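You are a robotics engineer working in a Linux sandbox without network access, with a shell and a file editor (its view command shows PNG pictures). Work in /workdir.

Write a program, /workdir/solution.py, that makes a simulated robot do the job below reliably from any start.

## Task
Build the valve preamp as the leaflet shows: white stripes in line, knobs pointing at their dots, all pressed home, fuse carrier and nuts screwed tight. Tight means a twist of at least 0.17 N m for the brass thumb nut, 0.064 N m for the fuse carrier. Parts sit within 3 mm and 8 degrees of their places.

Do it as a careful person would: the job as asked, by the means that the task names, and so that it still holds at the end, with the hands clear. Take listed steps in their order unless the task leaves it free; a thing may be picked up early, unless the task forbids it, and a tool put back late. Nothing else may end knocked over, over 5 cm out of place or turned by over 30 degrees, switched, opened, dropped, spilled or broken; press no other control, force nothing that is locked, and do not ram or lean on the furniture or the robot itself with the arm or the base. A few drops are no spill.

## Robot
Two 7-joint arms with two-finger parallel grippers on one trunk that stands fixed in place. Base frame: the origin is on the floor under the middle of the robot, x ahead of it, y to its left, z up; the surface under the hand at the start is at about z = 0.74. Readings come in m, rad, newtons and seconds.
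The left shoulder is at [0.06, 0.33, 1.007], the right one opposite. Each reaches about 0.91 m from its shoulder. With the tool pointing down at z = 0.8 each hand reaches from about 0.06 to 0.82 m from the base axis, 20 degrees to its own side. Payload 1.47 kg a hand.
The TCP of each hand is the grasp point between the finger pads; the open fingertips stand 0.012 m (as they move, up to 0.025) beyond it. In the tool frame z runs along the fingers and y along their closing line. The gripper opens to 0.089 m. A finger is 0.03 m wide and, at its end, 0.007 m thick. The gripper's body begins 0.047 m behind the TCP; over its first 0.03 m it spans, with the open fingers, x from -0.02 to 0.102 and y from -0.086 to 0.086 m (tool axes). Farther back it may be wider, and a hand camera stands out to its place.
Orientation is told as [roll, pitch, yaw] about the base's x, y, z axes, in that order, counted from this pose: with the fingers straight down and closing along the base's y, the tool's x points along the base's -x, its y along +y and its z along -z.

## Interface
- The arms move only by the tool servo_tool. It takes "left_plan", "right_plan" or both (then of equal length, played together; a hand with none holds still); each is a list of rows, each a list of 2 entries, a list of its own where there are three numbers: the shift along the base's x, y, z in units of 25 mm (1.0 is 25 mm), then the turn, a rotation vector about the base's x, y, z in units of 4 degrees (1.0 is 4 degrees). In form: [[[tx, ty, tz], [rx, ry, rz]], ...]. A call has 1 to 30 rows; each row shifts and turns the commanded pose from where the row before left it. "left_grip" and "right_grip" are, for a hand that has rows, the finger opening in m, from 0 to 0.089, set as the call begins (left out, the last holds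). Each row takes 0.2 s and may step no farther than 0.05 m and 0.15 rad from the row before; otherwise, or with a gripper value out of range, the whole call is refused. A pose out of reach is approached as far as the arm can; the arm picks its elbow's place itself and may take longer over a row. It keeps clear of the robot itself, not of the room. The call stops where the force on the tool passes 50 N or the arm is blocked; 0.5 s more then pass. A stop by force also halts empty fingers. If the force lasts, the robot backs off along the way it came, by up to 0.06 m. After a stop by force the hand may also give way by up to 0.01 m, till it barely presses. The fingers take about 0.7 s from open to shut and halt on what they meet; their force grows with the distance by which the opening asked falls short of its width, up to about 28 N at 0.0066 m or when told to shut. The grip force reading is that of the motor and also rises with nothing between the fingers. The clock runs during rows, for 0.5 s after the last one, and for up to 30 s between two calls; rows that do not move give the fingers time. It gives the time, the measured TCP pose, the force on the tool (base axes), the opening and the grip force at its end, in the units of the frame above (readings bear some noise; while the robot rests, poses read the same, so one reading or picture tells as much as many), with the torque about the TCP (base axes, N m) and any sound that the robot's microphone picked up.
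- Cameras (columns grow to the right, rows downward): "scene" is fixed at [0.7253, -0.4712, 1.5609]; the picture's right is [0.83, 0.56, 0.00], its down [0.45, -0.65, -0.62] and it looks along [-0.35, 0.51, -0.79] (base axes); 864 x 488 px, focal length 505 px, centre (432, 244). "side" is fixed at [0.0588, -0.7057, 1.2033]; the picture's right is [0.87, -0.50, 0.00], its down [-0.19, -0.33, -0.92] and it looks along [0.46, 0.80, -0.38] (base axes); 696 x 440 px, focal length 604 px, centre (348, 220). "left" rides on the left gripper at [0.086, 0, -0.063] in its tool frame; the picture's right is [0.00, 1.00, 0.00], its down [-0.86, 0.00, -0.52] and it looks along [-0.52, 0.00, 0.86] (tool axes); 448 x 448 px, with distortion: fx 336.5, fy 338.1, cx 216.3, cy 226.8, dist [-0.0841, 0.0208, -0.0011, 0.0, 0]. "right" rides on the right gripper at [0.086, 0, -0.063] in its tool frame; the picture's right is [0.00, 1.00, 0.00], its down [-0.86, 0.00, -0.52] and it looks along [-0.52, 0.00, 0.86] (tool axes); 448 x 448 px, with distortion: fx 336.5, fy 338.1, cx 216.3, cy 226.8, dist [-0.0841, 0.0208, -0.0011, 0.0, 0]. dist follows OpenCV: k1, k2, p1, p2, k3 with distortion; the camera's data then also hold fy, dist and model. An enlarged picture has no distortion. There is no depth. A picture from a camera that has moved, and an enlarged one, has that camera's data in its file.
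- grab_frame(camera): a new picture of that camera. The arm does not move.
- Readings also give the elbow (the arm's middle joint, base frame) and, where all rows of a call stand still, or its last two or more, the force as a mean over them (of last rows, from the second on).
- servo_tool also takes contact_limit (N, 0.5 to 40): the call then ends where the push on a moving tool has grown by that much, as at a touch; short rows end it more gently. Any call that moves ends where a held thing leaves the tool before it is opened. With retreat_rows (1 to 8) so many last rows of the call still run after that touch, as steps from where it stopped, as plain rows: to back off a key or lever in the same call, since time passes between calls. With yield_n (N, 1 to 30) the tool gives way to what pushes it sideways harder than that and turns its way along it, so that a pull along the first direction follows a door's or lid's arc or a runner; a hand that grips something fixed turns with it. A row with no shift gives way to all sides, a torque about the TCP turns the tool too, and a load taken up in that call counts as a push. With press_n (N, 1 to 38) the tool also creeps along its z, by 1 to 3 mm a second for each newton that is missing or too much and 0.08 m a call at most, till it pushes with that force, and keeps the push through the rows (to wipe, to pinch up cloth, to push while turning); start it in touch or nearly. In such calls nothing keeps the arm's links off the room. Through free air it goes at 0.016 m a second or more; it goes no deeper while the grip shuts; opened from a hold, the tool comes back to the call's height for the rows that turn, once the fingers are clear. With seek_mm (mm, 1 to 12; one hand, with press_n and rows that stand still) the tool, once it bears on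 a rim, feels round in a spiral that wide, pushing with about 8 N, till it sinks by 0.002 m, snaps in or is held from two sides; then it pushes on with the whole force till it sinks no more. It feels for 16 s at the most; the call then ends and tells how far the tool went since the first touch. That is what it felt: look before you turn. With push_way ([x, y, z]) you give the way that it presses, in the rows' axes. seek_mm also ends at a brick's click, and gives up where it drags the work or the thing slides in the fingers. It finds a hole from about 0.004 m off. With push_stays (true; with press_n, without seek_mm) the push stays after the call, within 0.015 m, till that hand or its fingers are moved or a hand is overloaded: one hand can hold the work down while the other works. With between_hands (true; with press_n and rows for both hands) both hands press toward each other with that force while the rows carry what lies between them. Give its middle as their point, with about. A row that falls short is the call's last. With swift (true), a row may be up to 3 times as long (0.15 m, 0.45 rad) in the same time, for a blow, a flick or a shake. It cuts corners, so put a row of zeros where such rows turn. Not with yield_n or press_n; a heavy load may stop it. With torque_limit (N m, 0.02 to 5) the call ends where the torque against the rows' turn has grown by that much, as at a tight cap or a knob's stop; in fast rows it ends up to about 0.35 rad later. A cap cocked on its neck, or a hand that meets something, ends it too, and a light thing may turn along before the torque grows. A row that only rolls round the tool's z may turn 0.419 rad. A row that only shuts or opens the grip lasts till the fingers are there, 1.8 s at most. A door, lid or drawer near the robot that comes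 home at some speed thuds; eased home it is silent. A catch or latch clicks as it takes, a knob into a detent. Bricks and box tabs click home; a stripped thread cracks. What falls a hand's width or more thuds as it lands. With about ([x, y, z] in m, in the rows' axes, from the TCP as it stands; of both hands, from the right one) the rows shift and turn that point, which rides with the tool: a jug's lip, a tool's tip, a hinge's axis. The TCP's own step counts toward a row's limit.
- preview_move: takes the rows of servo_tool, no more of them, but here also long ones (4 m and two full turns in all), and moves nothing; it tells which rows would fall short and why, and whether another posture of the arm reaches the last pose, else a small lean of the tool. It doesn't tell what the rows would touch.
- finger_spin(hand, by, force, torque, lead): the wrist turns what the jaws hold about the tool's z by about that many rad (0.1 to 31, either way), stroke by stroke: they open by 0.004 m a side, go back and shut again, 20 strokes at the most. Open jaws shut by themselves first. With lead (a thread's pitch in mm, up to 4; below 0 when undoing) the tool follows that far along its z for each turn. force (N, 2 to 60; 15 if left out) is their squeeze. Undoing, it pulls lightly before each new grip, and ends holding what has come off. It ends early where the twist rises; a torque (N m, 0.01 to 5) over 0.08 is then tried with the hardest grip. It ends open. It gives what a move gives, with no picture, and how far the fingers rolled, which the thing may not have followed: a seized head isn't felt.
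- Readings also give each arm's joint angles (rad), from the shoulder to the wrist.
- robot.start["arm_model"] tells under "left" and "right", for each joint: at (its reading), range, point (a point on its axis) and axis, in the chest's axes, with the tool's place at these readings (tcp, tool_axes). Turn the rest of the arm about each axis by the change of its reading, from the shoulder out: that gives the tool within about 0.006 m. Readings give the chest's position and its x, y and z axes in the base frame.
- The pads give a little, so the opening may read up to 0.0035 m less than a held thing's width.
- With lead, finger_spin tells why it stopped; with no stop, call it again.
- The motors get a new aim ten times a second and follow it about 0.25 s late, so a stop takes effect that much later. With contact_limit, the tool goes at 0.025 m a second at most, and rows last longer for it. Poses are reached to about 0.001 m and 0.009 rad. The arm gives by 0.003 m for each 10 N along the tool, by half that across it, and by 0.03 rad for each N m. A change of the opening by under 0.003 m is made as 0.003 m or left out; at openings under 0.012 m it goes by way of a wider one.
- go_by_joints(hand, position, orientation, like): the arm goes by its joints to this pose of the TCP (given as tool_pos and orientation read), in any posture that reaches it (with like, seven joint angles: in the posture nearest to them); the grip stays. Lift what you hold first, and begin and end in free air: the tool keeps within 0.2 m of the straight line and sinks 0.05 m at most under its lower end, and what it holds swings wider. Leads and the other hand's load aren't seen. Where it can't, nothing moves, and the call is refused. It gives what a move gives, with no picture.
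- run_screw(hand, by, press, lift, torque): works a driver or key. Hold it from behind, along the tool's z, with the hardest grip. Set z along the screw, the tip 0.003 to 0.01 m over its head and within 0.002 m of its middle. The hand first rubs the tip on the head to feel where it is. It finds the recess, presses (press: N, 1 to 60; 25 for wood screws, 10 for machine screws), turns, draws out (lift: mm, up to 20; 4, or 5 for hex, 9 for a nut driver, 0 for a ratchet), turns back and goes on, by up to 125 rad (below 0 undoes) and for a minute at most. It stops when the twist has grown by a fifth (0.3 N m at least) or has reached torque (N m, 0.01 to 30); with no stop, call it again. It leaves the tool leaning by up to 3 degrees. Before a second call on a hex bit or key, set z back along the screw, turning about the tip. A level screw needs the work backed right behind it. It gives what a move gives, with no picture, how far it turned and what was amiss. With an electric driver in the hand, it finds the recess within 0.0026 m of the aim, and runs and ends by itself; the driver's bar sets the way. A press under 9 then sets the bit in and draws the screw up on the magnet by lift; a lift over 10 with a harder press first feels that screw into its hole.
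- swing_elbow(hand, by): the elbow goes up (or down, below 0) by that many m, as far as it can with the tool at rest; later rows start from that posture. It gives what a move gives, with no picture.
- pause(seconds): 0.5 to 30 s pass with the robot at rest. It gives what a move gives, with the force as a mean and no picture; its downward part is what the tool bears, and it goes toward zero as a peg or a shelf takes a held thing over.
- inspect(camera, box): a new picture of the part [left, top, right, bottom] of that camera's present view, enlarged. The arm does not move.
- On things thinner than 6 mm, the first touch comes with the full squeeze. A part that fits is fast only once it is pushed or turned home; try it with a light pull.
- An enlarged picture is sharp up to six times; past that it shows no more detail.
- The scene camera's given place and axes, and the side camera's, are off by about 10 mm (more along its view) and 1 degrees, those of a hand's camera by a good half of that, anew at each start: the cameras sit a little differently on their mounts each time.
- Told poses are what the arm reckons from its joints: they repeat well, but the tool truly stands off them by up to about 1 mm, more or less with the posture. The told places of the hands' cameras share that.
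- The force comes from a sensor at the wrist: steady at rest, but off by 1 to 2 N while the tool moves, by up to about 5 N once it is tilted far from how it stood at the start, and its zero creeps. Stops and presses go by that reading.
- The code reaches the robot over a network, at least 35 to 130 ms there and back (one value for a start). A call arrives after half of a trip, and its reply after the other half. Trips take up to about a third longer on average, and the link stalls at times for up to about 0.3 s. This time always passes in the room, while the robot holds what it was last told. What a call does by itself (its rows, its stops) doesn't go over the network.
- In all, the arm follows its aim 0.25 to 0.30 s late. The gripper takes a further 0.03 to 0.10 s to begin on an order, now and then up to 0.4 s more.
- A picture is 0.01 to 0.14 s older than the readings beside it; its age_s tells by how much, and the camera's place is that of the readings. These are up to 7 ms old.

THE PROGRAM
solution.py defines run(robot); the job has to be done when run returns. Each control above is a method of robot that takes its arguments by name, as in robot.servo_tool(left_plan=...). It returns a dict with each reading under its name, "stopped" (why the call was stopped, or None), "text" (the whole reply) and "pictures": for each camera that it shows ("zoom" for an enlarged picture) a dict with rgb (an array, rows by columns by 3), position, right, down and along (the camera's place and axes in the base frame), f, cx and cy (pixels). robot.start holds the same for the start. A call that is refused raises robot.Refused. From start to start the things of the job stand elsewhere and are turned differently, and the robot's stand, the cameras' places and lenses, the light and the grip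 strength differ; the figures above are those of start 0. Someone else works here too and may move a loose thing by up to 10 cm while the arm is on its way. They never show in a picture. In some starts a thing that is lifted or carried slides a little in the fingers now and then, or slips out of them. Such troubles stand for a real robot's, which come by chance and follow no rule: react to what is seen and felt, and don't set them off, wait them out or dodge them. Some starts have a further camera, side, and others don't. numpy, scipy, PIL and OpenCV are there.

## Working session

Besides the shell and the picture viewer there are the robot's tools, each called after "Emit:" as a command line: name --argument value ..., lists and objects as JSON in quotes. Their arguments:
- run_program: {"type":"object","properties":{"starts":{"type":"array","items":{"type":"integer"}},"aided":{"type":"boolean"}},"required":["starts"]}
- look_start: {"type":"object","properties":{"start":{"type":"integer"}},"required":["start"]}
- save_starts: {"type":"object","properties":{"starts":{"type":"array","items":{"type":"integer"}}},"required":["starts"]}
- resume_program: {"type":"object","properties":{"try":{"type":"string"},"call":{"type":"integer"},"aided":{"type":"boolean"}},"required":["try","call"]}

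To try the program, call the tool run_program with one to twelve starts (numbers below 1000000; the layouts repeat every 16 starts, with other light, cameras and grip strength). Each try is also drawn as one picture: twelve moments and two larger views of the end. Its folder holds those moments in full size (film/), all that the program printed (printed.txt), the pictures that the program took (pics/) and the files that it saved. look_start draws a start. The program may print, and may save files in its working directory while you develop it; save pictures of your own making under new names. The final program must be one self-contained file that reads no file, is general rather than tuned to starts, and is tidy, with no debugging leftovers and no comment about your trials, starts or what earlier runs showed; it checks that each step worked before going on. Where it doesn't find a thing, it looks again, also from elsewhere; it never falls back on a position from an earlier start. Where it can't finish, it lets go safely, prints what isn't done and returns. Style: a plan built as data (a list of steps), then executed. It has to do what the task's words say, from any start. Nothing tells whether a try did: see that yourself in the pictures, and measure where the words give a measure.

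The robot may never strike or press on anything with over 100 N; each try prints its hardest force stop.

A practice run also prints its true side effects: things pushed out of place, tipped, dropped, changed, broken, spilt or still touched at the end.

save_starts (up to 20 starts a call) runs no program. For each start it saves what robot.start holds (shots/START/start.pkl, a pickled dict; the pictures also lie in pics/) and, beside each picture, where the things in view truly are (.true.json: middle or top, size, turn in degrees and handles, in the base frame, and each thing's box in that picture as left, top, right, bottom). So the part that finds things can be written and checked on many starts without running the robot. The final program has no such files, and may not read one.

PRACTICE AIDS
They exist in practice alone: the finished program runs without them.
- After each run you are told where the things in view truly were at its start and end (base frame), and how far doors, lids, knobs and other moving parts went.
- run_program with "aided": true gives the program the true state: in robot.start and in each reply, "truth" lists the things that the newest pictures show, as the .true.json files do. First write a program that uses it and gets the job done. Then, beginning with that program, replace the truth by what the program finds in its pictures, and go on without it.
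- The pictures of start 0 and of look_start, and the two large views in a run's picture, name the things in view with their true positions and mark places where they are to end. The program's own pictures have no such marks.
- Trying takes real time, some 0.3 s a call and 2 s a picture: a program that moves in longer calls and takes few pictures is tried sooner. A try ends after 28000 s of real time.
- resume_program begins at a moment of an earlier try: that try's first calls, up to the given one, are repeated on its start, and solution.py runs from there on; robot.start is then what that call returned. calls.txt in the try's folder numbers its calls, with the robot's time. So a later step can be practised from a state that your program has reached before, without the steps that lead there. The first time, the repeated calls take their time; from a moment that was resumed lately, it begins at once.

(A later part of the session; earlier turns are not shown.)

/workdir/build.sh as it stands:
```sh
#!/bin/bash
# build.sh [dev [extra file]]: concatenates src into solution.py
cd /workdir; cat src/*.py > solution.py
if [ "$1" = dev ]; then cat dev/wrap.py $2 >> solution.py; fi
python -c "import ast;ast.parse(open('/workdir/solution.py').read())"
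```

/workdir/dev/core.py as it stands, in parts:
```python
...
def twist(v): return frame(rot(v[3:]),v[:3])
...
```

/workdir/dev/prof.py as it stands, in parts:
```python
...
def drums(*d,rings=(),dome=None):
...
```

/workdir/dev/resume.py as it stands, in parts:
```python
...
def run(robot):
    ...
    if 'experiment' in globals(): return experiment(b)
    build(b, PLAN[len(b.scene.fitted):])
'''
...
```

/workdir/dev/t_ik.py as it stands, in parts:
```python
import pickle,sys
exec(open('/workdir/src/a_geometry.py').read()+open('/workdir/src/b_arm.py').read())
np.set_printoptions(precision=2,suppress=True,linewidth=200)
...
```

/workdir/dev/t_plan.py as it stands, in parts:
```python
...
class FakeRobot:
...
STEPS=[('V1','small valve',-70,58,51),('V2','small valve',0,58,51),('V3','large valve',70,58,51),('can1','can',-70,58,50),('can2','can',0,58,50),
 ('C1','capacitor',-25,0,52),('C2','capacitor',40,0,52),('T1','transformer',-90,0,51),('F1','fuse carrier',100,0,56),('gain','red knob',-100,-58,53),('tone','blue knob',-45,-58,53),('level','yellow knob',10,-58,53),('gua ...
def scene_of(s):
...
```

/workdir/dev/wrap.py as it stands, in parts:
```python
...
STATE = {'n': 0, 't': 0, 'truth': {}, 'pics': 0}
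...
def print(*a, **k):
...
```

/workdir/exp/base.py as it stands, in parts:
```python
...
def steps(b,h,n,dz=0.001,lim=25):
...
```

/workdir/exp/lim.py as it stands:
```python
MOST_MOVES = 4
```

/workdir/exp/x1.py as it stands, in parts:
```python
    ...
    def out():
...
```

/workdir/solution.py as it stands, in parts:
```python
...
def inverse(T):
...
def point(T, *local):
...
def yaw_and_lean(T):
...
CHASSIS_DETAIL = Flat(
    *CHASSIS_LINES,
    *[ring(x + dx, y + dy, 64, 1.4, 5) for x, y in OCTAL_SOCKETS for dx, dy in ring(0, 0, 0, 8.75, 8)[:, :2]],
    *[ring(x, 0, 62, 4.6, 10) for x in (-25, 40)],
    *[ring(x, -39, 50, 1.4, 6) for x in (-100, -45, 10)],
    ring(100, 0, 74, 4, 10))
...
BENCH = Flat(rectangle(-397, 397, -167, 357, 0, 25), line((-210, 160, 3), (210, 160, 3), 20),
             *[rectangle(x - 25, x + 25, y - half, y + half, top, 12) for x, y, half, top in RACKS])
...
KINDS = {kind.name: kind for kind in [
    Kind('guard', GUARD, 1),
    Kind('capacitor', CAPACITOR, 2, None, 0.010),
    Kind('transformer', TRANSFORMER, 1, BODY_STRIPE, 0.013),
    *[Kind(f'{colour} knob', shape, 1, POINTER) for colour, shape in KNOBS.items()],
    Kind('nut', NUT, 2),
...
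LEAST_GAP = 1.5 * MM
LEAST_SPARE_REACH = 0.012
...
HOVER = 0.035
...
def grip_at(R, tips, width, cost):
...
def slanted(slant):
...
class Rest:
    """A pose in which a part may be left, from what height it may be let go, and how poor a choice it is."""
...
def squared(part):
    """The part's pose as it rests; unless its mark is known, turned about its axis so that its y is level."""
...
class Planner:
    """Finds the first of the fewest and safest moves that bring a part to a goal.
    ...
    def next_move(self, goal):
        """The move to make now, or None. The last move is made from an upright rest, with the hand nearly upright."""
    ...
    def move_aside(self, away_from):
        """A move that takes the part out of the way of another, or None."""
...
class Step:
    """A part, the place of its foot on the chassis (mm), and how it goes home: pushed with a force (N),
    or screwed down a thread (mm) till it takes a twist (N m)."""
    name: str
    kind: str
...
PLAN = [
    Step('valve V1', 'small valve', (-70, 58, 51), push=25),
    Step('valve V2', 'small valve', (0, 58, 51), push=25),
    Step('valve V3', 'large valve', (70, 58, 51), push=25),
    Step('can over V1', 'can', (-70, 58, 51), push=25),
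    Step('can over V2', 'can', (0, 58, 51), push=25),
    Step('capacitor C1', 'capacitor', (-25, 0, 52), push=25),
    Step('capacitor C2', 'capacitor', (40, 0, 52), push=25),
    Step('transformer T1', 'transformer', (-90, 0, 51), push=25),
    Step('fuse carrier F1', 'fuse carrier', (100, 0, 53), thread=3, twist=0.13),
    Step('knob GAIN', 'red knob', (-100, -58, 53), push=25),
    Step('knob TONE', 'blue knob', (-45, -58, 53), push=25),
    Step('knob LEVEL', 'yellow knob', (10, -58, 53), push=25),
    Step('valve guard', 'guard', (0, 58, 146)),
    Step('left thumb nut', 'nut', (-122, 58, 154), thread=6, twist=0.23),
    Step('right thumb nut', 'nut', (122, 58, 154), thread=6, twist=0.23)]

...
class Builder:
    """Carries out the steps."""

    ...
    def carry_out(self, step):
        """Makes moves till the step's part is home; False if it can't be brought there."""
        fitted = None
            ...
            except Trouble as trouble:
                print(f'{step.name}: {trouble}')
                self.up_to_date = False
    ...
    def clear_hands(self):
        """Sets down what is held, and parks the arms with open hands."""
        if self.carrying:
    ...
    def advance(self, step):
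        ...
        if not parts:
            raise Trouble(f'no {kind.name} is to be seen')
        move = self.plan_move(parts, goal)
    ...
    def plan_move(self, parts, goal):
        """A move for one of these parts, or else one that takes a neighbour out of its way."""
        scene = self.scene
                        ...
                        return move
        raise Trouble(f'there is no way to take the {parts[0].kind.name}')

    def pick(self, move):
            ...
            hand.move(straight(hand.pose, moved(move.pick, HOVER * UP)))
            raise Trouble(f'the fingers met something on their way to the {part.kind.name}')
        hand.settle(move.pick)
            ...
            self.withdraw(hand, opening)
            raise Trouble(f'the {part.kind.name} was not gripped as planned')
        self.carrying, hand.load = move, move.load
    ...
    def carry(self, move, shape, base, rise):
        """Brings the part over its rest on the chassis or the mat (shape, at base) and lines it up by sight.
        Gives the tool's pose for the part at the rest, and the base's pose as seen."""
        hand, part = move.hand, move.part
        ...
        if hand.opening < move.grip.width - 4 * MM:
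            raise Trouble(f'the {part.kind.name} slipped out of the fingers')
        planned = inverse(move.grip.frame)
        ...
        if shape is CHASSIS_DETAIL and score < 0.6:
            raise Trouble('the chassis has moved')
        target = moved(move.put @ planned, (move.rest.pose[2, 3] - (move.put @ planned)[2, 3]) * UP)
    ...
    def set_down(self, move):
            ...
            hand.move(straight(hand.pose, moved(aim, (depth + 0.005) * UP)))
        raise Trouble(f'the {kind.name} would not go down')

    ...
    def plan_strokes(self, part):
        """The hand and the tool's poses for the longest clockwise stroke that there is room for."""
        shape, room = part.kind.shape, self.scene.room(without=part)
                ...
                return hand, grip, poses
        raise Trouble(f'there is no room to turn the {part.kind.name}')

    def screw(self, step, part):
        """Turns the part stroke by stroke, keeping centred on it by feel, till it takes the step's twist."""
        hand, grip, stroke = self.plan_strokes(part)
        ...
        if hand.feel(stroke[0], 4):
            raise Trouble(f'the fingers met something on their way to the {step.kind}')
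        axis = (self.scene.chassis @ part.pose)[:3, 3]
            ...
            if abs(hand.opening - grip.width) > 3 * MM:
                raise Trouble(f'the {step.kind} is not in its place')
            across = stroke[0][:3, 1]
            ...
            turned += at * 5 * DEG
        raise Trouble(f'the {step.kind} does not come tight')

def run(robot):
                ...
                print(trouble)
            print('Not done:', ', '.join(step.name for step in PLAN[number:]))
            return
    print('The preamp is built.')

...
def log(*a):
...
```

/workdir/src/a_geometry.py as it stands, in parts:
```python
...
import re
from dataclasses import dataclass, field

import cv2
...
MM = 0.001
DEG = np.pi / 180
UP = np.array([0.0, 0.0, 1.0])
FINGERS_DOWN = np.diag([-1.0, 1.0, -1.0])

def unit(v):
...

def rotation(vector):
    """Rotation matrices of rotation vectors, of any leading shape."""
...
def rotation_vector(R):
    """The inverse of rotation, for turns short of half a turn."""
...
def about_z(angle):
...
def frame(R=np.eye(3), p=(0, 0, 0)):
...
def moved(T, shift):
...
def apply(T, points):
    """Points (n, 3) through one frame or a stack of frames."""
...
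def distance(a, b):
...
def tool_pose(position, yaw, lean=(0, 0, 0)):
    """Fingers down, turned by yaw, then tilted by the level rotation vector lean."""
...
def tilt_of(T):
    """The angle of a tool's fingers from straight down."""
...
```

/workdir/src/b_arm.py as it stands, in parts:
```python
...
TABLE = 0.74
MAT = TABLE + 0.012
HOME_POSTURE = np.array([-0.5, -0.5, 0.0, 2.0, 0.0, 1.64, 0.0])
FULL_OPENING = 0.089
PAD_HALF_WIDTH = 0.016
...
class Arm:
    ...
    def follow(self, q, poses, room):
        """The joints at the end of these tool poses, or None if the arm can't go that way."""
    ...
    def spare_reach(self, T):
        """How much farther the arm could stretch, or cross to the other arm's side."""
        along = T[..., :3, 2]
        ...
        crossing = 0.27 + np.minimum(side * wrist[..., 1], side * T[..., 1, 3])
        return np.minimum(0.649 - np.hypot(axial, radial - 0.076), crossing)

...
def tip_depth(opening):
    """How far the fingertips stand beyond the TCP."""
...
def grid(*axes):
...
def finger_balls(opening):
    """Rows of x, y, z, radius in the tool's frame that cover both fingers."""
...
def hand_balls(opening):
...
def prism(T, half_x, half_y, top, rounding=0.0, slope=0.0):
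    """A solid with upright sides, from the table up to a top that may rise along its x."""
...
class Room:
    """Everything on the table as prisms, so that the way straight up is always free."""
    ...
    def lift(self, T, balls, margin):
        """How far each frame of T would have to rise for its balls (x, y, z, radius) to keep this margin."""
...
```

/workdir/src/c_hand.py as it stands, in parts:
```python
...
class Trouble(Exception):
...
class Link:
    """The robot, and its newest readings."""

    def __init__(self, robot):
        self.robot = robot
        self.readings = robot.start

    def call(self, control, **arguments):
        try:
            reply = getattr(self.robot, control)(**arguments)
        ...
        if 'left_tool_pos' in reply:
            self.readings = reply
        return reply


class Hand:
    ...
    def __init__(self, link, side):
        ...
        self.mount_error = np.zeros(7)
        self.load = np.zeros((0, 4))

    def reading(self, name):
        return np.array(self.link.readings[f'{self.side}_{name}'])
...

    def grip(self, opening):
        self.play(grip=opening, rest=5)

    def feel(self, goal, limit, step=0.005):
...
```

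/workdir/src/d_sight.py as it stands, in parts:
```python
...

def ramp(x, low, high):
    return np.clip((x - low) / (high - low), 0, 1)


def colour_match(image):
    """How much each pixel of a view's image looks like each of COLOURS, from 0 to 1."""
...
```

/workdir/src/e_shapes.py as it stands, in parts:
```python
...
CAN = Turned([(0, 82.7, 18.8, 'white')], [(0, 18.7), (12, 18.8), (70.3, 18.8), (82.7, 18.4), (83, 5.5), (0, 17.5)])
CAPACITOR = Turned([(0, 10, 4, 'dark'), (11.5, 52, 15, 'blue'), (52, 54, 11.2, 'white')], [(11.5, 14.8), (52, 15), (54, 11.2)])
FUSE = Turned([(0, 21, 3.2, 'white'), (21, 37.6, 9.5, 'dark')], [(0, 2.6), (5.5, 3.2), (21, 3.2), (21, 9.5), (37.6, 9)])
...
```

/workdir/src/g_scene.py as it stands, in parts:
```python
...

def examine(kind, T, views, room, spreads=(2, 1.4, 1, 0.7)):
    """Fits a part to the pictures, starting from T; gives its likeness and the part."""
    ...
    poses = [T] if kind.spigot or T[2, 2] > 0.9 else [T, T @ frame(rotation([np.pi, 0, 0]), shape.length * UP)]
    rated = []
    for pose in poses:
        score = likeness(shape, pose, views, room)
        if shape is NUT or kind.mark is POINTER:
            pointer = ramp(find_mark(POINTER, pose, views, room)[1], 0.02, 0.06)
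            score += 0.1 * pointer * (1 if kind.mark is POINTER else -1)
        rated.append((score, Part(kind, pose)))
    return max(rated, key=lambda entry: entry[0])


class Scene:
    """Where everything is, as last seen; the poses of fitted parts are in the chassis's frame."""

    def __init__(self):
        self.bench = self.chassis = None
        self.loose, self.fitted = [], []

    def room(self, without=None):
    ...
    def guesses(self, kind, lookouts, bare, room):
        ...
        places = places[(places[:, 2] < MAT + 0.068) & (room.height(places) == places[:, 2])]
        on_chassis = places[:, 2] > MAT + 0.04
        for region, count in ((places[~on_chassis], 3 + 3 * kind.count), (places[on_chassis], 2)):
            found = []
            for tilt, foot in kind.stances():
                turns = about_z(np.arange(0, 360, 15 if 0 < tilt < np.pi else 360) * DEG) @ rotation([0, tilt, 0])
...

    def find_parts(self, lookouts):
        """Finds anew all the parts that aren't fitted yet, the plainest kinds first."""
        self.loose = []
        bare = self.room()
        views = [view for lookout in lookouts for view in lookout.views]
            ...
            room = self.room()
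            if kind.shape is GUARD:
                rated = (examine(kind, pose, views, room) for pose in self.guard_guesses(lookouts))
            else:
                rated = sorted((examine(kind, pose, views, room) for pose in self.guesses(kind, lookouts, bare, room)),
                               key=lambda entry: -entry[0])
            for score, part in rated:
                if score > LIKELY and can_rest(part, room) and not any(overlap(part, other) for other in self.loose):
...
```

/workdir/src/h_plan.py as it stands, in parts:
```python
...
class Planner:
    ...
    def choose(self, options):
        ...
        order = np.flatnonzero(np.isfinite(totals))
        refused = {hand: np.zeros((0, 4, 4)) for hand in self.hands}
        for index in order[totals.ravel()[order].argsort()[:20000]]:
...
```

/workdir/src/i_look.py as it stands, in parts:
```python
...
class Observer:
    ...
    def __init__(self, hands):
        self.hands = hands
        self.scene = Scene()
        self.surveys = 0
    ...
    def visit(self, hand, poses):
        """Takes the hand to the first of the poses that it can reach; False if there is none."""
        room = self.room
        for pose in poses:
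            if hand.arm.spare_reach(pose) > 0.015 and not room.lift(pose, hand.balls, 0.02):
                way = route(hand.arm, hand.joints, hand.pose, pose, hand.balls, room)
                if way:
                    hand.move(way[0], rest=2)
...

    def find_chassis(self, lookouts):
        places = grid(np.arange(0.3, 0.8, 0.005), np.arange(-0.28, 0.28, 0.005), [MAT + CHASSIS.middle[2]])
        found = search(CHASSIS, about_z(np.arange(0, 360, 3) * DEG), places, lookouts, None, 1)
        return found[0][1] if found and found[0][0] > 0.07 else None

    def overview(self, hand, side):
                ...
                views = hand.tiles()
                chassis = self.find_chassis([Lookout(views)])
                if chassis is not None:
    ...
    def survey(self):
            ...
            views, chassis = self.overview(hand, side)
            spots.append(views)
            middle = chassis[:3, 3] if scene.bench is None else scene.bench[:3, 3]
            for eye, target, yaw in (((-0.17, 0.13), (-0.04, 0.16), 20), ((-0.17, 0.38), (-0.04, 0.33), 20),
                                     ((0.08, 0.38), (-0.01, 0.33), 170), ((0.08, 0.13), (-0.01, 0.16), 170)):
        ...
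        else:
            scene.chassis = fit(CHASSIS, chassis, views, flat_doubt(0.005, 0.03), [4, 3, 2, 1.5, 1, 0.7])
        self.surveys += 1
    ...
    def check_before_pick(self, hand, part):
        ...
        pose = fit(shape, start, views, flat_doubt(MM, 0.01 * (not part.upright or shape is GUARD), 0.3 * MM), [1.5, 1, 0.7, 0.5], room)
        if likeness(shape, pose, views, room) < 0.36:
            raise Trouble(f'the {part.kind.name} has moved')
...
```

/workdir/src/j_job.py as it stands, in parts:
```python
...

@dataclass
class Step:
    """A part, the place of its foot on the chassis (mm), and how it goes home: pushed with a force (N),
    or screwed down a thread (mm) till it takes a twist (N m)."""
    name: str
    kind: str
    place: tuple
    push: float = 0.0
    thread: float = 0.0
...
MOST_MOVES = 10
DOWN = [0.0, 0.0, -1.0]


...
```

View /workdir/v/a.png

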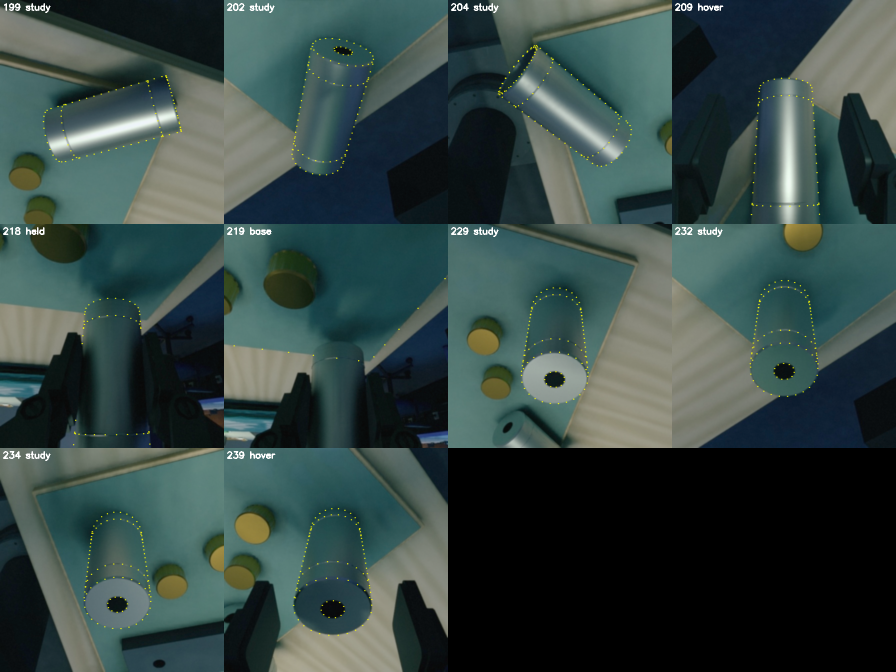

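```bash
cd /workdir && python - <<'E'
import re
def sub(f, a, b, n=1):
    s=open(f).read(); assert s.count(a)>=1, (f,a); open(f,'w').write(s.replace(a,b) if n==0 else s.replace(a,b,n))
# --- arm: keep the wrist off the trunk
sub('src/b_arm.py', '''"""How much farther the arm could stretch, or cross to the other arm's side."""''', '''"""How much farther the arm could stretch, cross to the other arm's side, or come toward the trunk."""''')
sub('src/b_arm.py', '''        return np.minimum(0.649 - np.hypot(axial, radial - 0.076), crossing)''',
'''        trunk = wrist[..., 0] - self.shoulder[0] - 0.17 * ramp(side * wrist[..., 1], 0.2, 0.1) + ramp(side * wrist[..., 1], 0.1, 0.4)
        return np.min([0.649 - np.hypot(axial, radial - 0.076), crossing, trunk], 0)''')
sub('src/d_sight.py', '''def ramp(x, low, high):
    return np.clip((x - low) / (high - low), 0, 1)


''', '')
sub('src/a_geometry.py', '''def rotation(vector):''', '''def ramp(x, low, high):
    return np.clip((x - low) / (high - low), 0, 1)


def rotation(vector):''')
# --- link and hand
sub('src/c_hand.py', '''"""The robot, and its newest readings."""''', '''"""The robot, its newest readings, and whether a part was heard to snap home."""''')
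sub('src/c_hand.py', '''        self.readings = robot.start

''', '''        self.readings = robot.start
        self.snapped = False

''')
sub('src/c_hand.py', '''            self.readings = reply
''', '''            self.readings = reply
        self.snapped |= bool(re.search(r'heard:.*snap', reply['text']))
''')
sub('src/c_hand.py', '''        self.load = np.zeros((0, 4))
''', '''        self.load = np.zeros((0, 4))
        self.failed_at = []
''')
sub('src/c_hand.py', '''    def grip(self, opening):
        self.play(grip=opening, rest=5)
''', '''    def rise(self, height):
        """Goes straight up; an arm that was pushing needs a second go, as the first only unloads it."""
        goal = moved(self.pose, height * UP)
        reply = self.play(straight(self.pose, goal, 0.01))
        if reply['stopped']:
            raise Trouble(f'the {self.side} hand was stopped: {reply["stopped"]}')
        if distance(self.pose[:3, 3], goal[:3, 3]) > 0.003:
            self.move(straight(self.pose, goal, 0.01))

    def grip(self, opening):
        self.play(grip=opening, rest=5)

    def push(self, forces, travel):
        """Pushes down with one force after another till a snap is heard or the tool has sunk by this travel.
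        The arm bends aside under the load, so each push first takes it back into line."""
        line = self.pose
        for force in forces:
            sunk = line[2, 3] - self.pose[2, 3]
            if not self.link.snapped and sunk < travel:
                self.play([moved(line, -sunk * UP)], rest=3, press_n=force, push_way=DOWN)
''')
sub('src/a_geometry.py', '''FINGERS_DOWN =''', '''DOWN = [0.0, 0.0, -1.0]
FINGERS_DOWN =''')
sub('src/j_job.py', '''DOWN = [0.0, 0.0, -1.0]
''', '')
# --- planner remembers where a move failed
sub('src/h_plan.py', '''refused = {hand: np.zeros((0, 4, 4)) for hand in self.hands}''', '''refused = {hand: np.reshape(hand.failed_at, (-1, 4, 4)) for hand in self.hands}''')
# --- can: the hole in its top
sub('src/e_shapes.py', '''CAPACITOR = Turned''', '''CAN_TOP = Flat(ring(0, 0, 83, 18.4, 24), ring(0, 0, 83, 5.5, 24))
CAPACITOR = Turned''')
sub('src/g_scene.py', '''def examine(kind''', '''def hole_clue(T, views, room):
    """From -1 to 1: whether the pictures show the dark hole in the top of a can at T."""
    points = apply(T, np.vstack([ring(0, 0, 83, radius, 8)[:, :3] for radius in (3, 9)]) * MM)
    clues = [0.0]
    for view in views:
        if unit(view.eye - points[0]) @ T[:3, 2] > 0.25 and view.shows(points, room).all():
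            inner, outer = np.median(view.sample(view.project(points)).mean(-1).reshape(2, -1), 1)
            clues.append(2 * ramp(inner / outer, 0.9, 0.7) - 1)
    return np.sum(clues) / max(len(clues) - 1, 1)


def rate(kind, T, views, room):
    """The likeness of a part at T, with the clues that tell it from its upturned self and from its kin."""
    score = likeness(kind.shape, T, views, room)
    if kind.shape is CAN:
        score += 0.12 * hole_clue(T, views, room)
    if kind.shape is NUT or kind.mark is POINTER:
        pointer = ramp(find_mark(POINTER, T, views, room)[1], 0.02, 0.06)
        score += 0.1 * pointer * (1 if kind.mark is POINTER else -1)
    return score


def examine(kind''')
sub('src/g_scene.py', '''    rated = []
    for pose in poses:
        score = likeness(shape, pose, views, room)
        if shape is NUT or kind.mark is POINTER:
            pointer = ramp(find_mark(POINTER, pose, views, room)[1], 0.02, 0.06)
            score += 0.1 * pointer * (1 if kind.mark is POINTER else -1)
        rated.append((score, Part(kind, pose)))
    return max(rated, key=lambda entry: entry[0])
''', '''    return max(((rate(kind, pose, views, room), Part(kind, pose)) for pose in poses), key=lambda entry: entry[0])
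''')
sub('src/g_scene.py', '''        on_chassis = places[:, 2] > MAT + 0.04
''', '''        on_chassis = places[:, 2] > MAT + 0.04
        if shape is CAN:
            guesses += [pose for _, pose in search(CAN_TOP, np.eye(3)[None], places + CAN_TOP.middle, lookouts, None, 3)]
''')
sub('src/g_scene.py', '''    def find_parts(self, lookouts):
        """Finds anew all the parts that aren't fitted yet, the plainest kinds first."""
        self.loose = []
''', '''    def find_parts(self, lookouts):
        """Finds anew all the parts that aren't fitted yet, the plainest kinds first."""
        before, self.loose = self.loose, []
''')
sub('src/g_scene.py', '''            if kind.shape is GUARD:
                rated = (examine(kind, pose, views, room) for pose in self.guard_guesses(lookouts))
            else:
                rated = sorted((examine(kind, pose, views, room) for pose in self.guesses(kind, lookouts, bare, room)),
                               key=lambda entry: -entry[0])
''', '''            last_seen = [part.pose for part in before if part.kind is kind]
            if kind.shape is GUARD:
                rated = (examine(kind, pose, views, room) for pose in chain(last_seen, self.guard_guesses(lookouts)))
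            else:
                rated = sorted((examine(kind, pose, views, room) for pose in last_seen + self.guesses(kind, lookouts, bare, room)),
                               key=lambda entry: -entry[0])
''')
sub('src/a_geometry.py', '''from dataclasses import dataclass, field
''', '''from dataclasses import dataclass, replace
from itertools import chain
''')
for f in ('src/b_arm.py','src/c_hand.py'):
    s=open(f).read(); open(f,'w').write(re.sub(r'\bchain\b','links' if 'b_arm' in f else 'way',s))
sub('src/i_look.py', '''        if likeness(shape, pose, views, room) < 0.36:''', '''        if rate(part.kind, pose, views, room) < 0.36:''')
# --- finding the chassis again
sub('src/i_look.py', '''    def find_chassis(self, lookouts):
        places = grid(np.arange(0.3, 0.8, 0.005), np.arange(-0.28, 0.28, 0.005), [MAT + CHASSIS.middle[2]])
        found = search(CHASSIS, about_z(np.arange(0, 360, 3) * DEG), places, lookouts, None, 1)
        return found[0][1] if found and found[0][0] > 0.07 else None
''', '''    def find_chassis(self, views):
        """The chassis's pose, or None. Once it is known, parts on it may hide much of it."""
        scene = self.scene
        places = grid(np.arange(0.3, 0.8, 0.005), np.arange(-0.28, 0.28, 0.005), [MAT + CHASSIS.middle[2]])
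        found = search(CHASSIS, about_z(np.arange(0, 360, 3) * DEG), places, [Lookout(views)], None, 4)
        if scene.bench is None:
            return found[0][1] if found and found[0][0] > 0.07 else None
        for pose in [scene.chassis] + [pose for _, pose in found]:
            room = Scene(scene.bench, pose, [], scene.fitted).room()
            pose = fit(CHASSIS, pose, views, flat_doubt(0.005, 0.03), [4, 3, 2, 1.5, 1], room)
            if match(CHASSIS, pose, views, room) > 0.6:
                return pose
        return None
''')
sub('src/i_look.py', '''self.find_chassis([Lookout(views)])''', '''self.find_chassis(views)''')
sub('src/i_look.py', '''            spots.append(views)
''', '''            spots.append(views)
            scene.chassis = chassis
''')
sub('src/i_look.py', '''flat_doubt(0.005, 0.03), [4, 3, 2, 1.5, 1, 0.7])''', '''flat_doubt(0.005, 0.03), [2, 1.5, 1, 0.7], self.room)''')
sub('src/i_look.py', '''self.scene = Scene()''', '''self.scene = Scene(None, None, [], [])''')
sub('src/g_scene.py', '''class Scene:
    """Where everything is, as last seen; the poses of fitted parts are in the chassis's frame."""

    def __init__(self):
        self.bench = self.chassis = None
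        self.loose, self.fitted = [], []
''', '''@dataclass
class Scene:
    """Where everything is, as last seen; the poses of fitted parts are in the chassis's frame."""
    bench: np.ndarray
    chassis: np.ndarray
    loose: list
    fitted: list
''')
E
sed -i 's/Scene()/Scene(None,None,[],[])/' dev/*.py; grep -n "way\b" src/c_hand.py | head -20
```

```text
68:        way = [self.pose] * (wait + 1) + list(poses)
69:        way += way[-1:] * rest
71:                 (rotation_vector(b[:3, :3] @ a[:3, :3].T) / (4 * DEG)).tolist()] for a, b in zip(way, way[1:])]
115:                self.play([moved(line, -sunk * UP)], rest=3, press_n=force, push_way=DOWN)
125:        way = route(self.arm, self.joints, self.pose, goal, self.balls, room)
126:        if way is None:
127:            raise Trouble(f'the {self.side} hand has no way there')
128:        self.move(way[0], **options)
131:        """Brings the arm home, out of the other's way, and into its usual posture."""
134:        way = route(self.arm, self.joints, self.pose, self.home, self.balls, room)
135:        if way is None:
138:            self.move(way[0])
```

```bash
cd /workdir && python - <<'E'
def sub(f, a, b, n=1):
    s=open(f).read(); assert s.count(a)>=1, (f,a); open(f,'w').write(s.replace(a,b,n))
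sub('src/b_arm.py','''wrist[..., 0] - self.shoulder[0] - 0.17 * ramp(side * wrist[..., 1], 0.2, 0.1) + ramp(side * wrist[..., 1], 0.1, 0.4)''',
'''distance(wrist, np.clip(wrist, *np.sort([self.shoulder, self.shoulder * [1, -1, 1]], 0))) - 0.10''')
E
cat > exp/x2.py <<'E'
def run(robot):
    link = Link(robot); hands = [Hand(link, s) for s in ('left', 'right')]; STATE['hands'] = {h.side: h for h in hands}
    room = Room([prism(np.eye(4), 2, 2, MAT + 0.25)])
    for h in hands: h.park(room)
    room = Room([prism(np.eye(4), 2, 2, TABLE)])
    rng = np.random.default_rng(int(abs(robot.start['right_tool_pos'][0]) * 1e4)); out = []
    while len(out) < 250:
        h = hands[len(out) % 2]; a = rng.uniform(0, 6.28); t = rng.choice([0, 15, 30, 45, 60, 67]) * DEG
        goal = tool_pose((rng.uniform(.22, .85), rng.uniform(-.55, .55), rng.uniform(.8, .92)), rng.uniform(-3.14, 3.14), t * np.array([np.cos(a), np.sin(a), 0]))
        s = h.arm.spare_reach(goal)
        if not 0.01 < s < (0.12 if rng.random() < .8 else 1) or room.lift(goal, h.balls, .005): continue
        way = route(h.arm, h.joints, h.pose, goal, h.balls, room)
        if way is None: continue
        P = np.concatenate([h.pose[None], way[0]]); P = P[np.unique(np.linspace(0, len(P) - 1, 25).round().astype(int))]
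        rows = [[((b[:3, 3] - a[:3, 3]) / 0.025).tolist(), (rotation_vector(b[:3, :3] @ a[:3, :3].T) / (4 * DEG)).tolist()] for a, b in zip(P, P[1:])]
        try: r = robot.preview_move(**{h.side + '_plan': rows})['text']
        except robot.Refused as e: r = 'REFUSED ' + str(e)
        out.append((h.side, goal, P, way[1], r))
    pickle.dump(out, open('prev.pkl', 'wb'))
E
./build.sh dev exp/x2.py
```

```text
(no output)
```

Emit:
run_program --starts '[1,2]' --aided true

```text
start 1: the program ran to its end; ended at 52 s after 256 calls; force stops 0; side effects: none; picture: runs/028_start1/film.png
truly, at the start (base frame, m): preamp chassis middle [0.516, 0.112, 0.834], turned -93.0 degrees; black valve guard middle [0.499, -0.248, 0.766], turned -3.0 degrees; small valve middle [0.491, 0.385, 0.769], turned 79.0 degrees; small valve middle [0.626, 0.327, 0.791], turned -93.0 degrees; large valve middle [0.556, 0.33, 0.799], turned -93.0 degrees; red input transformer middle [0.353, 0.15, 0.769], turned 51.0 degrees; blue capacitor middle [0.466, -0.106, 0.793], turned -93.0 degrees; screening can middle [0.709, 0.375, 0.771], turned 156.0 degrees; brass thumb nut middle [0.437, 0.439, 0.76], turned -26.0 degrees; blue capacitor middle [0.536, -0.109, 0.793], turned -93.0 degrees; screening can middle [0.402, 0.492, 0.77], turned -102.0 degrees; brass thumb nut middle [0.539, 0.472, 0.76], turned -22.0 degrees; fuse carrier middle [0.394, -0.029, 0.762], turned 24.0 degrees; red pointer knob middle [0.479, -0.18, 0.761], turned -54.0 degrees; blue pointer knob middle [0.569, -0.195, 0.761], turned 88.0 degrees; yellow pointer knob middle [0.343, -0.122, 0.761], turned 0.0 degrees
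truly, at the end (base frame, m): preamp chassis middle [0.516, 0.112, 0.834], turned -93.0 degrees; black valve guard middle [0.499, -0.248, 0.766], turned -3.0 degrees; small valve middle [0.491, 0.385, 0.769], turned 79.0 degrees; small valve middle [0.626, 0.327, 0.791], turned -93.0 degrees; large valve middle [0.556, 0.33, 0.799], turned -93.0 degrees; red input transformer middle [0.353, 0.15, 0.769], turned 51.0 degrees; blue capacitor middle [0.466, -0.106, 0.793], turned -93.0 degrees; screening can middle [0.709, 0.375, 0.771], turned 156.0 degrees; brass thumb nut middle [0.437, 0.439, 0.76], turned -26.0 degrees; blue capacitor middle [0.536, -0.109, 0.793], turned -93.0 degrees; screening can middle [0.402, 0.492, 0.77], turned -102.0 degrees; brass thumb nut middle [0.539, 0.472, 0.76], turned -22.0 degrees; fuse carrier middle [0.394, -0.029, 0.762], turned 24.0 degrees; red pointer knob middle [0.479, -0.18, 0.761], turned -54.0 degrees; blue pointer knob middle [0.569, -0.195, 0.761], turned 88.0 degrees; yellow pointer knob middle [0.343, -0.122, 0.761], turned 0.0 degrees

start 2: the program ran to its end; ended at 47 s after 256 calls; force stops 0; side effects: none; picture: runs/028_start2/film.png
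truly, at the start (base frame, m): preamp chassis middle [0.572, 0.124, 0.834], turned -83.0 degrees; black valve guard middle [0.587, -0.26, 0.766], turned 2.0 degrees; small valve middle [0.523, 0.318, 0.791], turned -88.0 degrees; small valve middle [0.663, 0.324, 0.791], turned -88.0 degrees; large valve middle [0.593, 0.321, 0.799], turned -88.0 degrees; red input transformer middle [0.427, 0.106, 0.769], turned 75.0 degrees; blue capacitor middle [0.541, -0.122, 0.793], turned -88.0 degrees; screening can middle [0.411, 0.44, 0.771], turned 171.0 degrees; brass thumb nut middle [0.468, 0.459, 0.76], turned 67.0 degrees; blue capacitor middle [0.611, -0.119, 0.793], turned -88.0 degrees; screening can middle [0.698, 0.383, 0.771], turned -151.0 degrees; brass thumb nut middle [0.515, 0.388, 0.76], turned -88.0 degrees; fuse carrier middle [0.409, -0.119, 0.754], turned 152.0 degrees; red pointer knob middle [0.514, -0.195, 0.761], turned 38.0 degrees; blue pointer knob middle [0.646, -0.167, 0.761], turned -21.0 degrees; yellow pointer knob middle [0.435, -0.216, 0.761], turned -30.0 degrees
truly, at the end (base frame, m): preamp chassis middle [0.572, 0.124, 0.834], turned -83.0 degrees; black valve guard middle [0.587, -0.26, 0.766], turned 2.0 degrees; small valve middle [0.523, 0.318, 0.791], turned -88.0 degrees; small valve middle [0.663, 0.324, 0.791], turned -88.0 degrees; large valve middle [0.593, 0.321, 0.799], turned -88.0 degrees; red input transformer middle [0.427, 0.106, 0.769], turned 75.0 degrees; blue capacitor middle [0.541, -0.122, 0.793], turned -88.0 degrees; screening can middle [0.411, 0.44, 0.771], turned 171.0 degrees; brass thumb nut middle [0.468, 0.459, 0.76], turned 67.0 degrees; blue capacitor middle [0.611, -0.119, 0.793], turned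 -88.0 degrees; screening can middle [0.698, 0.383, 0.771], turned -151.0 degrees; brass thumb nut middle [0.515, 0.388, 0.76], turned -88.0 degrees; fuse carrier middle [0.409, -0.119, 0.754], turned 152.0 degrees; red pointer knob middle [0.514, -0.195, 0.761], turned 38.0 degrees; blue pointer knob middle [0.646, -0.167, 0.761], turned -21.0 degrees; yellow pointer knob middle [0.435, -0.216, 0.761], turned -30.0 degrees
```

```bash
cd /workdir/dev && cat > t_prev.py <<'E'
from t_plan import *
import re, collections
n=0; C=collections.Counter()
for s in (1,2):
    link=Link(FakeRobot(s)); H={x:Hand(link,x) for x in('left','right')}
    for side,goal,P,q,r in pickle.load(open(f'/workdir/runs/028_start{s}/prev.pkl','rb')):
        k=re.sub(r'[-\d.]+','#',r)[:150]; C[k]+=1
        if 'short' in r and 'no row' not in r.lower() and n<30:
            n+=1; w=goal[:3,3]-.247*goal[:3,2]; print(side[0],goal[:3,3],'t%.0f'%(tilt_of(goal)/DEG),'wrist',w,'sp %.3f'%H[side].arm.spare_reach(goal),r[:0].replace('\n',' '), re.findall(r'\d+',r)[:6])
for k,v in C.most_common(8): print(v,repr(k))
E
python t_prev.py
```

```text
l [ 0.44 -0.19  0.84] t67 wrist [ 0.22 -0.14  0.93] sp 0.074  ['24', '24', '0', '021', '0', '035']
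r [0.23 0.23 0.91] t45 wrist [0.19 0.06 1.08] sp 0.045  ['24', '24', '0', '014', '0', '052']
l [0.38 0.05 0.81] t60 wrist [0.17 0.11 0.94] sp 0.034  ['17', '18', '19', '20', '21', '22']
497 'every row is in reach'
1 "left hand would fall short: row # (row #: the arm would meet the robot's body; short by # m and # rad; another posture of the arm reaches the last pos"
1 'right hand would fall short: row # (row #: the arm would meet the other arm; short by # m and # rad; no clear posture reaches the last pose from here;'
1 "left hand would fall short: row #, #, #, #, #, #, #, # (row #: the arm would meet the robot's body; short by # m and # rad; another posture of the arm"
```

```bash
cd /workdir && sed -i 's/\[1, -1, 1\]\], 0))) - 0.10/[1, -1, 1]], 0))) - 0.17/' src/b_arm.py && cat > src/j_job.py <<'E'


# ---------------------------------------------------------------- the job

@dataclass
class Step:
    """A part, the place of its foot on the chassis (mm), and how it goes home: pushed with a force (N)
    till it snaps in, or screwed down a thread (mm) till it takes a twist (N m). lead is how far (mm)
    above its place it first meets what takes it."""
    name: str
    kind: str
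    place: tuple
    lead: float = 20
    push: float = 0.0
    thread: float = 0.0
    twist: float = 0.0

    @property
    def home(self):
        return frame(p=np.array(self.place) * MM)


PLAN = [
    Step('valve V1', 'small valve', (-70, 58, 51), push=36),
    Step('valve V2', 'small valve', (0, 58, 51), push=36),
    Step('valve V3', 'large valve', (70, 58, 51), push=36),
    Step('can over V1', 'can', (-70, 58, 51), lead=83, push=20),
    Step('can over V2', 'can', (0, 58, 51), lead=83, push=20),
    Step('capacitor C1', 'capacitor', (-25, 0, 52), push=30),
    Step('capacitor C2', 'capacitor', (40, 0, 52), push=30),
    Step('transformer T1', 'transformer', (-90, 0, 51), push=36),
    Step('fuse carrier F1', 'fuse carrier', (100, 0, 53), thread=3, twist=0.13),
    Step('knob GAIN', 'red knob', (-100, -58, 53), push=25),
    Step('knob TONE', 'blue knob', (-45, -58, 53), push=25),
    Step('knob LEVEL', 'yellow knob', (10, -58, 53), push=25),
    Step('valve guard', 'guard', (0, 58, 146)),
    Step('left thumb nut', 'nut', (-122, 58, 154), thread=6, twist=0.23),
    Step('right thumb nut', 'nut', (122, 58, 154), thread=6, twist=0.23)]

MOST_MOVES = 12


class Builder:
    """Carries out the steps."""

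    def __init__(self, robot):
        self.link = Link(robot)
        self.hands = [Hand(self.link, side) for side in ('left', 'right')]
        self.observer = Observer(self.hands)
        self.scene = self.observer.scene
        self.carrying = None
        self.up_to_date = False

    def carry_out(self, step):
        """Makes moves till the step's part is home; False if it can't be brought there."""
        for hand in self.hands:
            hand.failed_at.clear()
        for _ in range(MOST_MOVES):
            try:
                self.clear_hands()
                if not self.up_to_date:
                    self.observer.survey()
                    self.up_to_date = True
                if self.part_of(step) is None:
                    self.advance(step)
                if self.part_of(step) is not None:
                    if step.twist:
                        self.screw(step, self.part_of(step))
                    return True
            except Trouble as trouble:
                print(f'{step.name}: {trouble}')
                self.up_to_date = False
        return False

    def part_of(self, step):
        """The part that is in the step's place, or None."""
        return next((part for part in self.scene.fitted if np.allclose(part.pose, step.home)), None)

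    def clear_hands(self):
        """Sets down what is held, and parks the arms with open hands."""
        if self.carrying:
            self.put_back(self.carrying)
        for hand in self.hands:
            hand.park(self.observer.room)

    def put_back(self, move):
        """Returns the held part to where it was taken, or else lowers it till it touches something."""
        hand, part = move.hand, move.part
        try:
            if hand.opening > 0.004:
                hand.rise(HOVER)
                in_hole = bool(part.kind.spigot and part.upright)
                self.set_down(replace(move, put=move.pick, rest=Rest(move.pick @ inverse(move.grip.frame), 0, in_hole)))
        except Trouble:
            if hand.opening > 0.004:
                hand.play(straight(hand.pose, moved(hand.pose, (TABLE - hand.pose[2, 3]) * UP), 0.01), contact_limit=3)
        self.let_go(move)

    def let_go(self, move):
        self.carrying, move.hand.load = None, move.hand.load[:0]
        move.hand.grip(move.grip.opening)
        move.hand.rise(HOVER)

    def advance(self, step):
        """Makes one move toward the step's goal."""
        kind, scene = KINDS[step.kind], self.scene
        goal = Rest(moved(scene.chassis @ step.home, step.thread * MM * UP))
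        parts = sorted((part for part in scene.loose if part.kind is kind),
                       key=lambda part: (not part.upright, distance(part.middle, goal.pose[:3, 3])))
        if not parts:
            raise Trouble(f'no {kind.name} is to be seen')
        move = self.plan_move(parts, goal)
        move.hand.failed_at.append(move.pick)
        self.pick(move)
        move.hand.failed_at[-1] = move.put
        if move.rest is goal:
            self.fit_in(move, step)
        else:
            self.set_down(move)
            move.part.pose = move.rest.pose
            self.let_go(move)
        move.hand.failed_at.pop()

    def plan_move(self, parts, goal):
        """A move for one of these parts, or else one that takes a neighbour out of its way."""
        scene = self.scene
        for part in parts:
            self.observer.study(part)
            move = Planner(self.hands, scene, part).next_move(goal)
            if move:
                return move
        if not any(hand.failed_at for hand in self.hands):
            for part in parts:
                for other in sorted(scene.loose, key=lambda other: distance(other.middle, part.middle))[1:]:
                    if distance(other.middle, part.middle) < 0.11 and other.kind.shape is not GUARD:
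                        self.observer.study(other)
                        move = Planner(self.hands, scene, other).move_aside(part)
                        if move:
                            return move
        for hand in self.hands:
            hand.failed_at.clear()
        raise Trouble(f'there is no way to take the {parts[0].kind.name}')

    def pick(self, move):
        hand, part, room = move.hand, move.part, self.scene.room(without=move.part)
        opening = next((wide for wide in np.minimum(move.grip.opening + np.array([0.012, 0.006]), FULL_OPENING)
                        if not room.lift(move.pick, finger_balls(wide), 3 * MM)), move.grip.opening)
        hand.grip(opening)
        hand.travel(moved(move.pick, HOVER * UP), self.scene.room(), rest=2)
        move.pick = self.observer.check_before_pick(hand, part) @ inverse(squared(part)) @ move.pick
        hand.settle(moved(move.pick, HOVER * UP))
        if hand.feel(move.pick, 4) and hand.pose[2, 3] > move.pick[2, 3] + 1.5 * MM:
            hand.rise(HOVER)
            raise Trouble(f'the fingers met something on their way to the {part.kind.name}')
        hand.settle(move.pick)
        hand.grip(0)
        if not -4 * MM < hand.opening - move.grip.width < 3 * MM:
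            hand.grip(opening)
            hand.rise(HOVER)
            raise Trouble(f'the {part.kind.name} was not gripped as planned')
        self.carrying, hand.load = move, move.load
        hand.rise(HOVER)

    def carry(self, move, shape, base, rise):
        """Brings the part over its rest on the chassis or the mat (shape, at base) and lines it up by sight.
        Gives the tool's pose for the part at the rest, and the base's pose as seen."""
        hand, part = move.hand, move.part
        hand.travel(moved(move.put, rise * UP), self.scene.room(without=part), rest=2)
        if hand.opening < move.grip.width - 4 * MM:
            raise Trouble(f'the {part.kind.name} slipped out of the fingers')
        planned = inverse(move.grip.frame)
        held = self.observer.held_pose(hand, part.kind.shape, planned)
        seen, score = self.observer.check_before_put(hand, shape, base, move.rest.pose[:3, 3], part)
        if shape is CHASSIS_DETAIL and score < 0.6:
            raise Trouble('the chassis has moved')
        target = moved(move.put @ planned, (move.rest.pose[2, 3] - (move.put @ planned)[2, 3]) * UP)
        return seen @ inverse(base) @ target @ inverse(held), seen

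    def set_down(self, move):
        """Lowers the part onto the mat or into a hole."""
        hand, kind, rest = move.hand, move.part.kind, move.rest
        depth = kind.spigot * rest.in_hole
        put, _ = self.carry(move, BENCH, self.scene.bench, depth + 0.02)
        drop = self.scene.room(without=move.part).lift(put, move.grip.balls, LEAST_GAP)
        for offset in np.vstack([np.zeros(3), ring(0, 0, 0, 1.7 * MM, 6)[:, :3], ring(0, 0, 0, 3.2 * MM, 9)[:, :3]]):
            aim = moved(put, offset)
            hand.settle(moved(aim, max(depth + 0.005, drop) * UP))
            hand.feel(moved(aim, (drop if drop else -3 * MM) * UP), 2.5, 0.002)
            short = hand.pose[2, 3] - put[2, 3]
            if short < max(drop + MM, depth - 4 * MM, 4 * MM):
                return
            if not rest.in_hole:
                break
            hand.move(straight(hand.pose, moved(aim, (depth + 0.005) * UP)))
        raise Trouble(f'the {kind.name} would not go down')

    def fit_in(self, move, step):
        """Lowers the part into its place, feeling for the way in, pushes it home and lets it go."""
        hand, part, link = move.hand, move.part, self.link
        put, self.scene.chassis = self.carry(move, CHASSIS_DETAIL, self.scene.chassis, (step.lead + 15) * MM)
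        hand.settle(moved(put, (step.lead + 3) * MM * UP))
        link.snapped = False
        hand.feel(moved(put, -3 * MM * UP), 3, 0.003)
        if hand.pose[2, 3] > put[2, 3] + 2.5 * MM and not link.snapped:
            hand.play(rest=3, press_n=step.push or 8, seek_mm=3.5, push_way=DOWN)
        short = hand.pose[2, 3] - put[2, 3]
        if short > (8 if step.push else 2.5) * MM and not link.snapped:
            raise Trouble(f'the {step.kind} would not go in')
        if step.push and short < 2.5 * MM:
            hand.push([0.6 * step.push, step.push, step.push], 3 * MM)
        self.let_go(move)
        part.pose = self.scene.chassis @ step.home
        if step.push and not link.snapped:
            self.press_top(hand, part, put)
        self.scene.loose.remove(part)
        self.scene.fitted.append(Part(part.kind, step.home))

    def press_top(self, hand, part, like):
        """Pushes a part home with the shut fingertips, with the tool turned like this."""
        R, top = like[:3, :3], point(part.pose, 0, 0, part.kind.shape.length)
        lowest = [-(PAD_HALF_WIDTH - 2 * MM) * np.sign(R[2, 0]) * (abs(R[2, 0]) > 0.1), 0, tip_depth(0)]
        pose = frame(R, top - R @ lowest)
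        if self.scene.room(without=part).lift(pose, hand_balls(0), LEAST_GAP):
            raise Trouble(f'there is no room to push the {part.kind.name} home')
        hand.travel(moved(pose, 0.02 * UP), self.scene.room())
        hand.grip(0)
        hand.feel(moved(pose, -4 * MM * UP), 3)
        hand.push([12, 22, 30, 36, 36, 36], 0.012)
        hand.rise(HOVER)
        if not self.link.snapped:
            raise Trouble(f'the {part.kind.name} did not snap in')

    def plan_strokes(self, part):
        """The hand and the tool's poses for the longest clockwise stroke that there is room for."""
        shape, room = part.kind.shape, self.scene.room(without=part)
        seat = self.scene.chassis @ part.pose
        low = shape.drums[shape.main, 0]
        strokes = []
        for slant in np.array([0, -15, 15, -30, 30]) * DEG:
            grip = grip_at(slanted(slant), [0.02 * np.sin(slant), 0, low + 2.5 * MM + PAD_HALF_WIDTH * abs(np.sin(slant))],
                           2 * shape.radius, 0)
            poses = seat @ frame(about_z(-np.arange(0, 720, 5) * DEG)) @ grip.frame
            clear = room.lift(poses, grip.balls, LEAST_GAP) + room.lift(moved(poses, 0.01 * UP), grip.balls, 4 * MM) == 0
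            for hand in self.hands:
                free = clear & (hand.arm.spare_reach(poses) > LEAST_SPARE_REACH)
                for first in range(0, 72, 3):
                    count = int(np.cumprod(free[first:first + 49]).sum())
                    for count in range(count, 6, -8):
                        strokes.append((20 / count + 6 * abs(slant) + distance(hand.arm.shoulder, seat[:3, 3]),
                                        hand, grip, poses[first:first + count]))
        for _, hand, grip, poses in sorted(strokes, key=lambda stroke: stroke[0]):
            way = route(hand.arm, hand.joints, hand.pose, poses[0], hand_balls(grip.opening), self.scene.room())
            if way and hand.arm.follow(way[1], poses, room) is not None:
                return hand, grip, poses
        raise Trouble(f'there is no room to turn the {part.kind.name}')

    def screw(self, step, part):
        """Turns the part stroke by stroke, keeping centred on it by feel, till it takes the step's twist."""
        self.clear_hands()
        hand, grip, stroke = self.plan_strokes(part)
        hand.grip(grip.opening + 0.002)
        hand.travel(moved(stroke[0], HOVER * UP), self.scene.room())
        if hand.feel(stroke[0], 4):
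            raise Trouble(f'the fingers met something on their way to the {step.kind}')
        axis = (self.scene.chassis @ part.pose)[:3, 3]
        turned, at = 0.0, 0
        while turned < (step.thread + 3) * 2 * np.pi:
            if at:
                hand.move(stroke[at::-1][np.r_[0:at:2, at]], grip=grip.opening, wait=2)
            hand.settle(stroke[0])
            idle = hand.load_now()
            hand.grip(0)
            if abs(hand.opening - grip.width) > 3 * MM:
                self.scene.fitted.remove(part)
                raise Trouble(f'the {step.kind} is not in its place')
            across = stroke[0][:3, 1]
            shift = across * np.clip((hand.load_now() - idle)[:3] @ across / 6700, -2 * MM, 2 * MM)
            stroke, axis = moved(stroke, shift), axis + shift
            reply = hand.play(stroke, torque_limit=0.4 * step.twist)
            at = int(np.abs(stroke - hand.pose)[:, :3, :3].sum((1, 2)).argmin())
            while reply['stopped'] and at < len(stroke) - 1:
                at += 1
                hand.play(stroke[at:at + 1], rest=2)
                force, torque = np.split(hand.load_now() - idle, 2)
                if torque[2] + np.cross(hand.pose[:3, 3] - axis, force)[2] > step.twist:
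                    hand.grip(grip.opening)
                    hand.rise(HOVER)
                    return
            turned += at * 5 * DEG
        raise Trouble(f'the {step.kind} does not come tight')

    def build(self, steps):
        """Carries out the steps in their order; gives those that are not done."""
        done = 0
        while done < len(steps) and self.carry_out(steps[done]):
            done += 1
        try:
            self.clear_hands()
        except Trouble as trouble:
            print(trouble)
        return steps[done:]


def run(robot):
    undone = Builder(robot).build(PLAN)
    print('Not done: ' + ', '.join(step.name for step in undone) if undone else 'The preamp is built.')
E
python - <<'E'
def sub(f, a, b, n=1):
    s=open(f).read(); assert s.count(a)>=1, (f,a); open(f,'w').write(s.replace(a,b,n))
sub('src/c_hand.py','''        """Brings the arm home, out of the other's way, and into its usual posture."""
        if np.abs(self.joints - HOME_POSTURE).max() < 0.15:
            return
        way = route(self.arm, self.joints, self.pose, self.home, self.balls, room)
        if way is None:
            self.play(straight(self.pose, moved(self.pose, max(1.08 - self.pose[2, 3], 0) * UP)))
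        else:
            self.move(way[0])
        yaw = float(yaw_and_lean(self.home)[0])
        self.link.call('go_by_joints', hand=self.side, position=self.home[:3, 3].tolist(),
                       orientation=[0.0, 0.0, yaw], like=HOME_POSTURE.tolist())
''','''        """Brings the empty hand home, out of the other's way, with the arm in its usual posture, and opens it."""
        if np.abs(self.joints - HOME_POSTURE).max() > 0.15:
            way = route(self.arm, self.joints, self.pose, self.home, self.balls, room)
            if way is None:
                self.play(straight(self.pose, moved(self.pose, max(1.08 - self.pose[2, 3], 0) * UP)))
            else:
                self.move(way[0])
        if np.abs(self.joints - HOME_POSTURE).max() > 0.15:
            self.link.call('go_by_joints', hand=self.side, position=self.home[:3, 3].tolist(),
                           orientation=[0.0, 0.0, float(yaw_and_lean(self.home)[0])], like=HOME_POSTURE.tolist())
''')
sub('src/c_hand.py',"posture, and opens it.", "posture.")
sub('src/i_look.py','''        room = self.room
        for pose in poses:
''','''        room = self.room
        if hand.opening < FULL_OPENING - 0.003:
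            hand.grip(FULL_OPENING)
        for pose in poses:
''')
sub('src/j_job.py','and parks the arms with open hands.','and parks the arms.')
sub('dev/resume.py','build(b, PLAN[len(b.scene.fitted):])','log("undone", [s.name for s in b.build(PLAN[globals().get("FIRST", len(b.scene.fitted)):])])')
E
echo 'MOST_MOVES = 6' > exp/lim.py; ./build.sh dev exp/lim.py; python -m pyflakes solution.py 2>/dev/null | head; cd dev; python t_plan.py 20 22 2>&1 | tail -20
```

```text
start 20 15
   can1 l t37>52 w37 c1.5 | l t0>0 w37 c0.7 5s
   can2 l t59>30 w37 c1.4 | l t0>0 w37 c0.7 6s
   T1 r t29>60 w34 c1.1 hole | r t0>0 w34 c0.7 6s
   F1 r t52>38 w19 c2.7 hole drop9 | r t0>0 w19 c1.6 3s
start 22 15
   can1 l t45>45 w37 c0.9 | l t0>0 w37 c0.7 4s
   can2 l t52>38 w37 c0.8 | l t0>0 w37 c0.7 5s
   T1 l t15>0 w34 c2.2 lie | l t60>30 w34 c1.7 hole | l t0>0 w34 c0.7 11s
```

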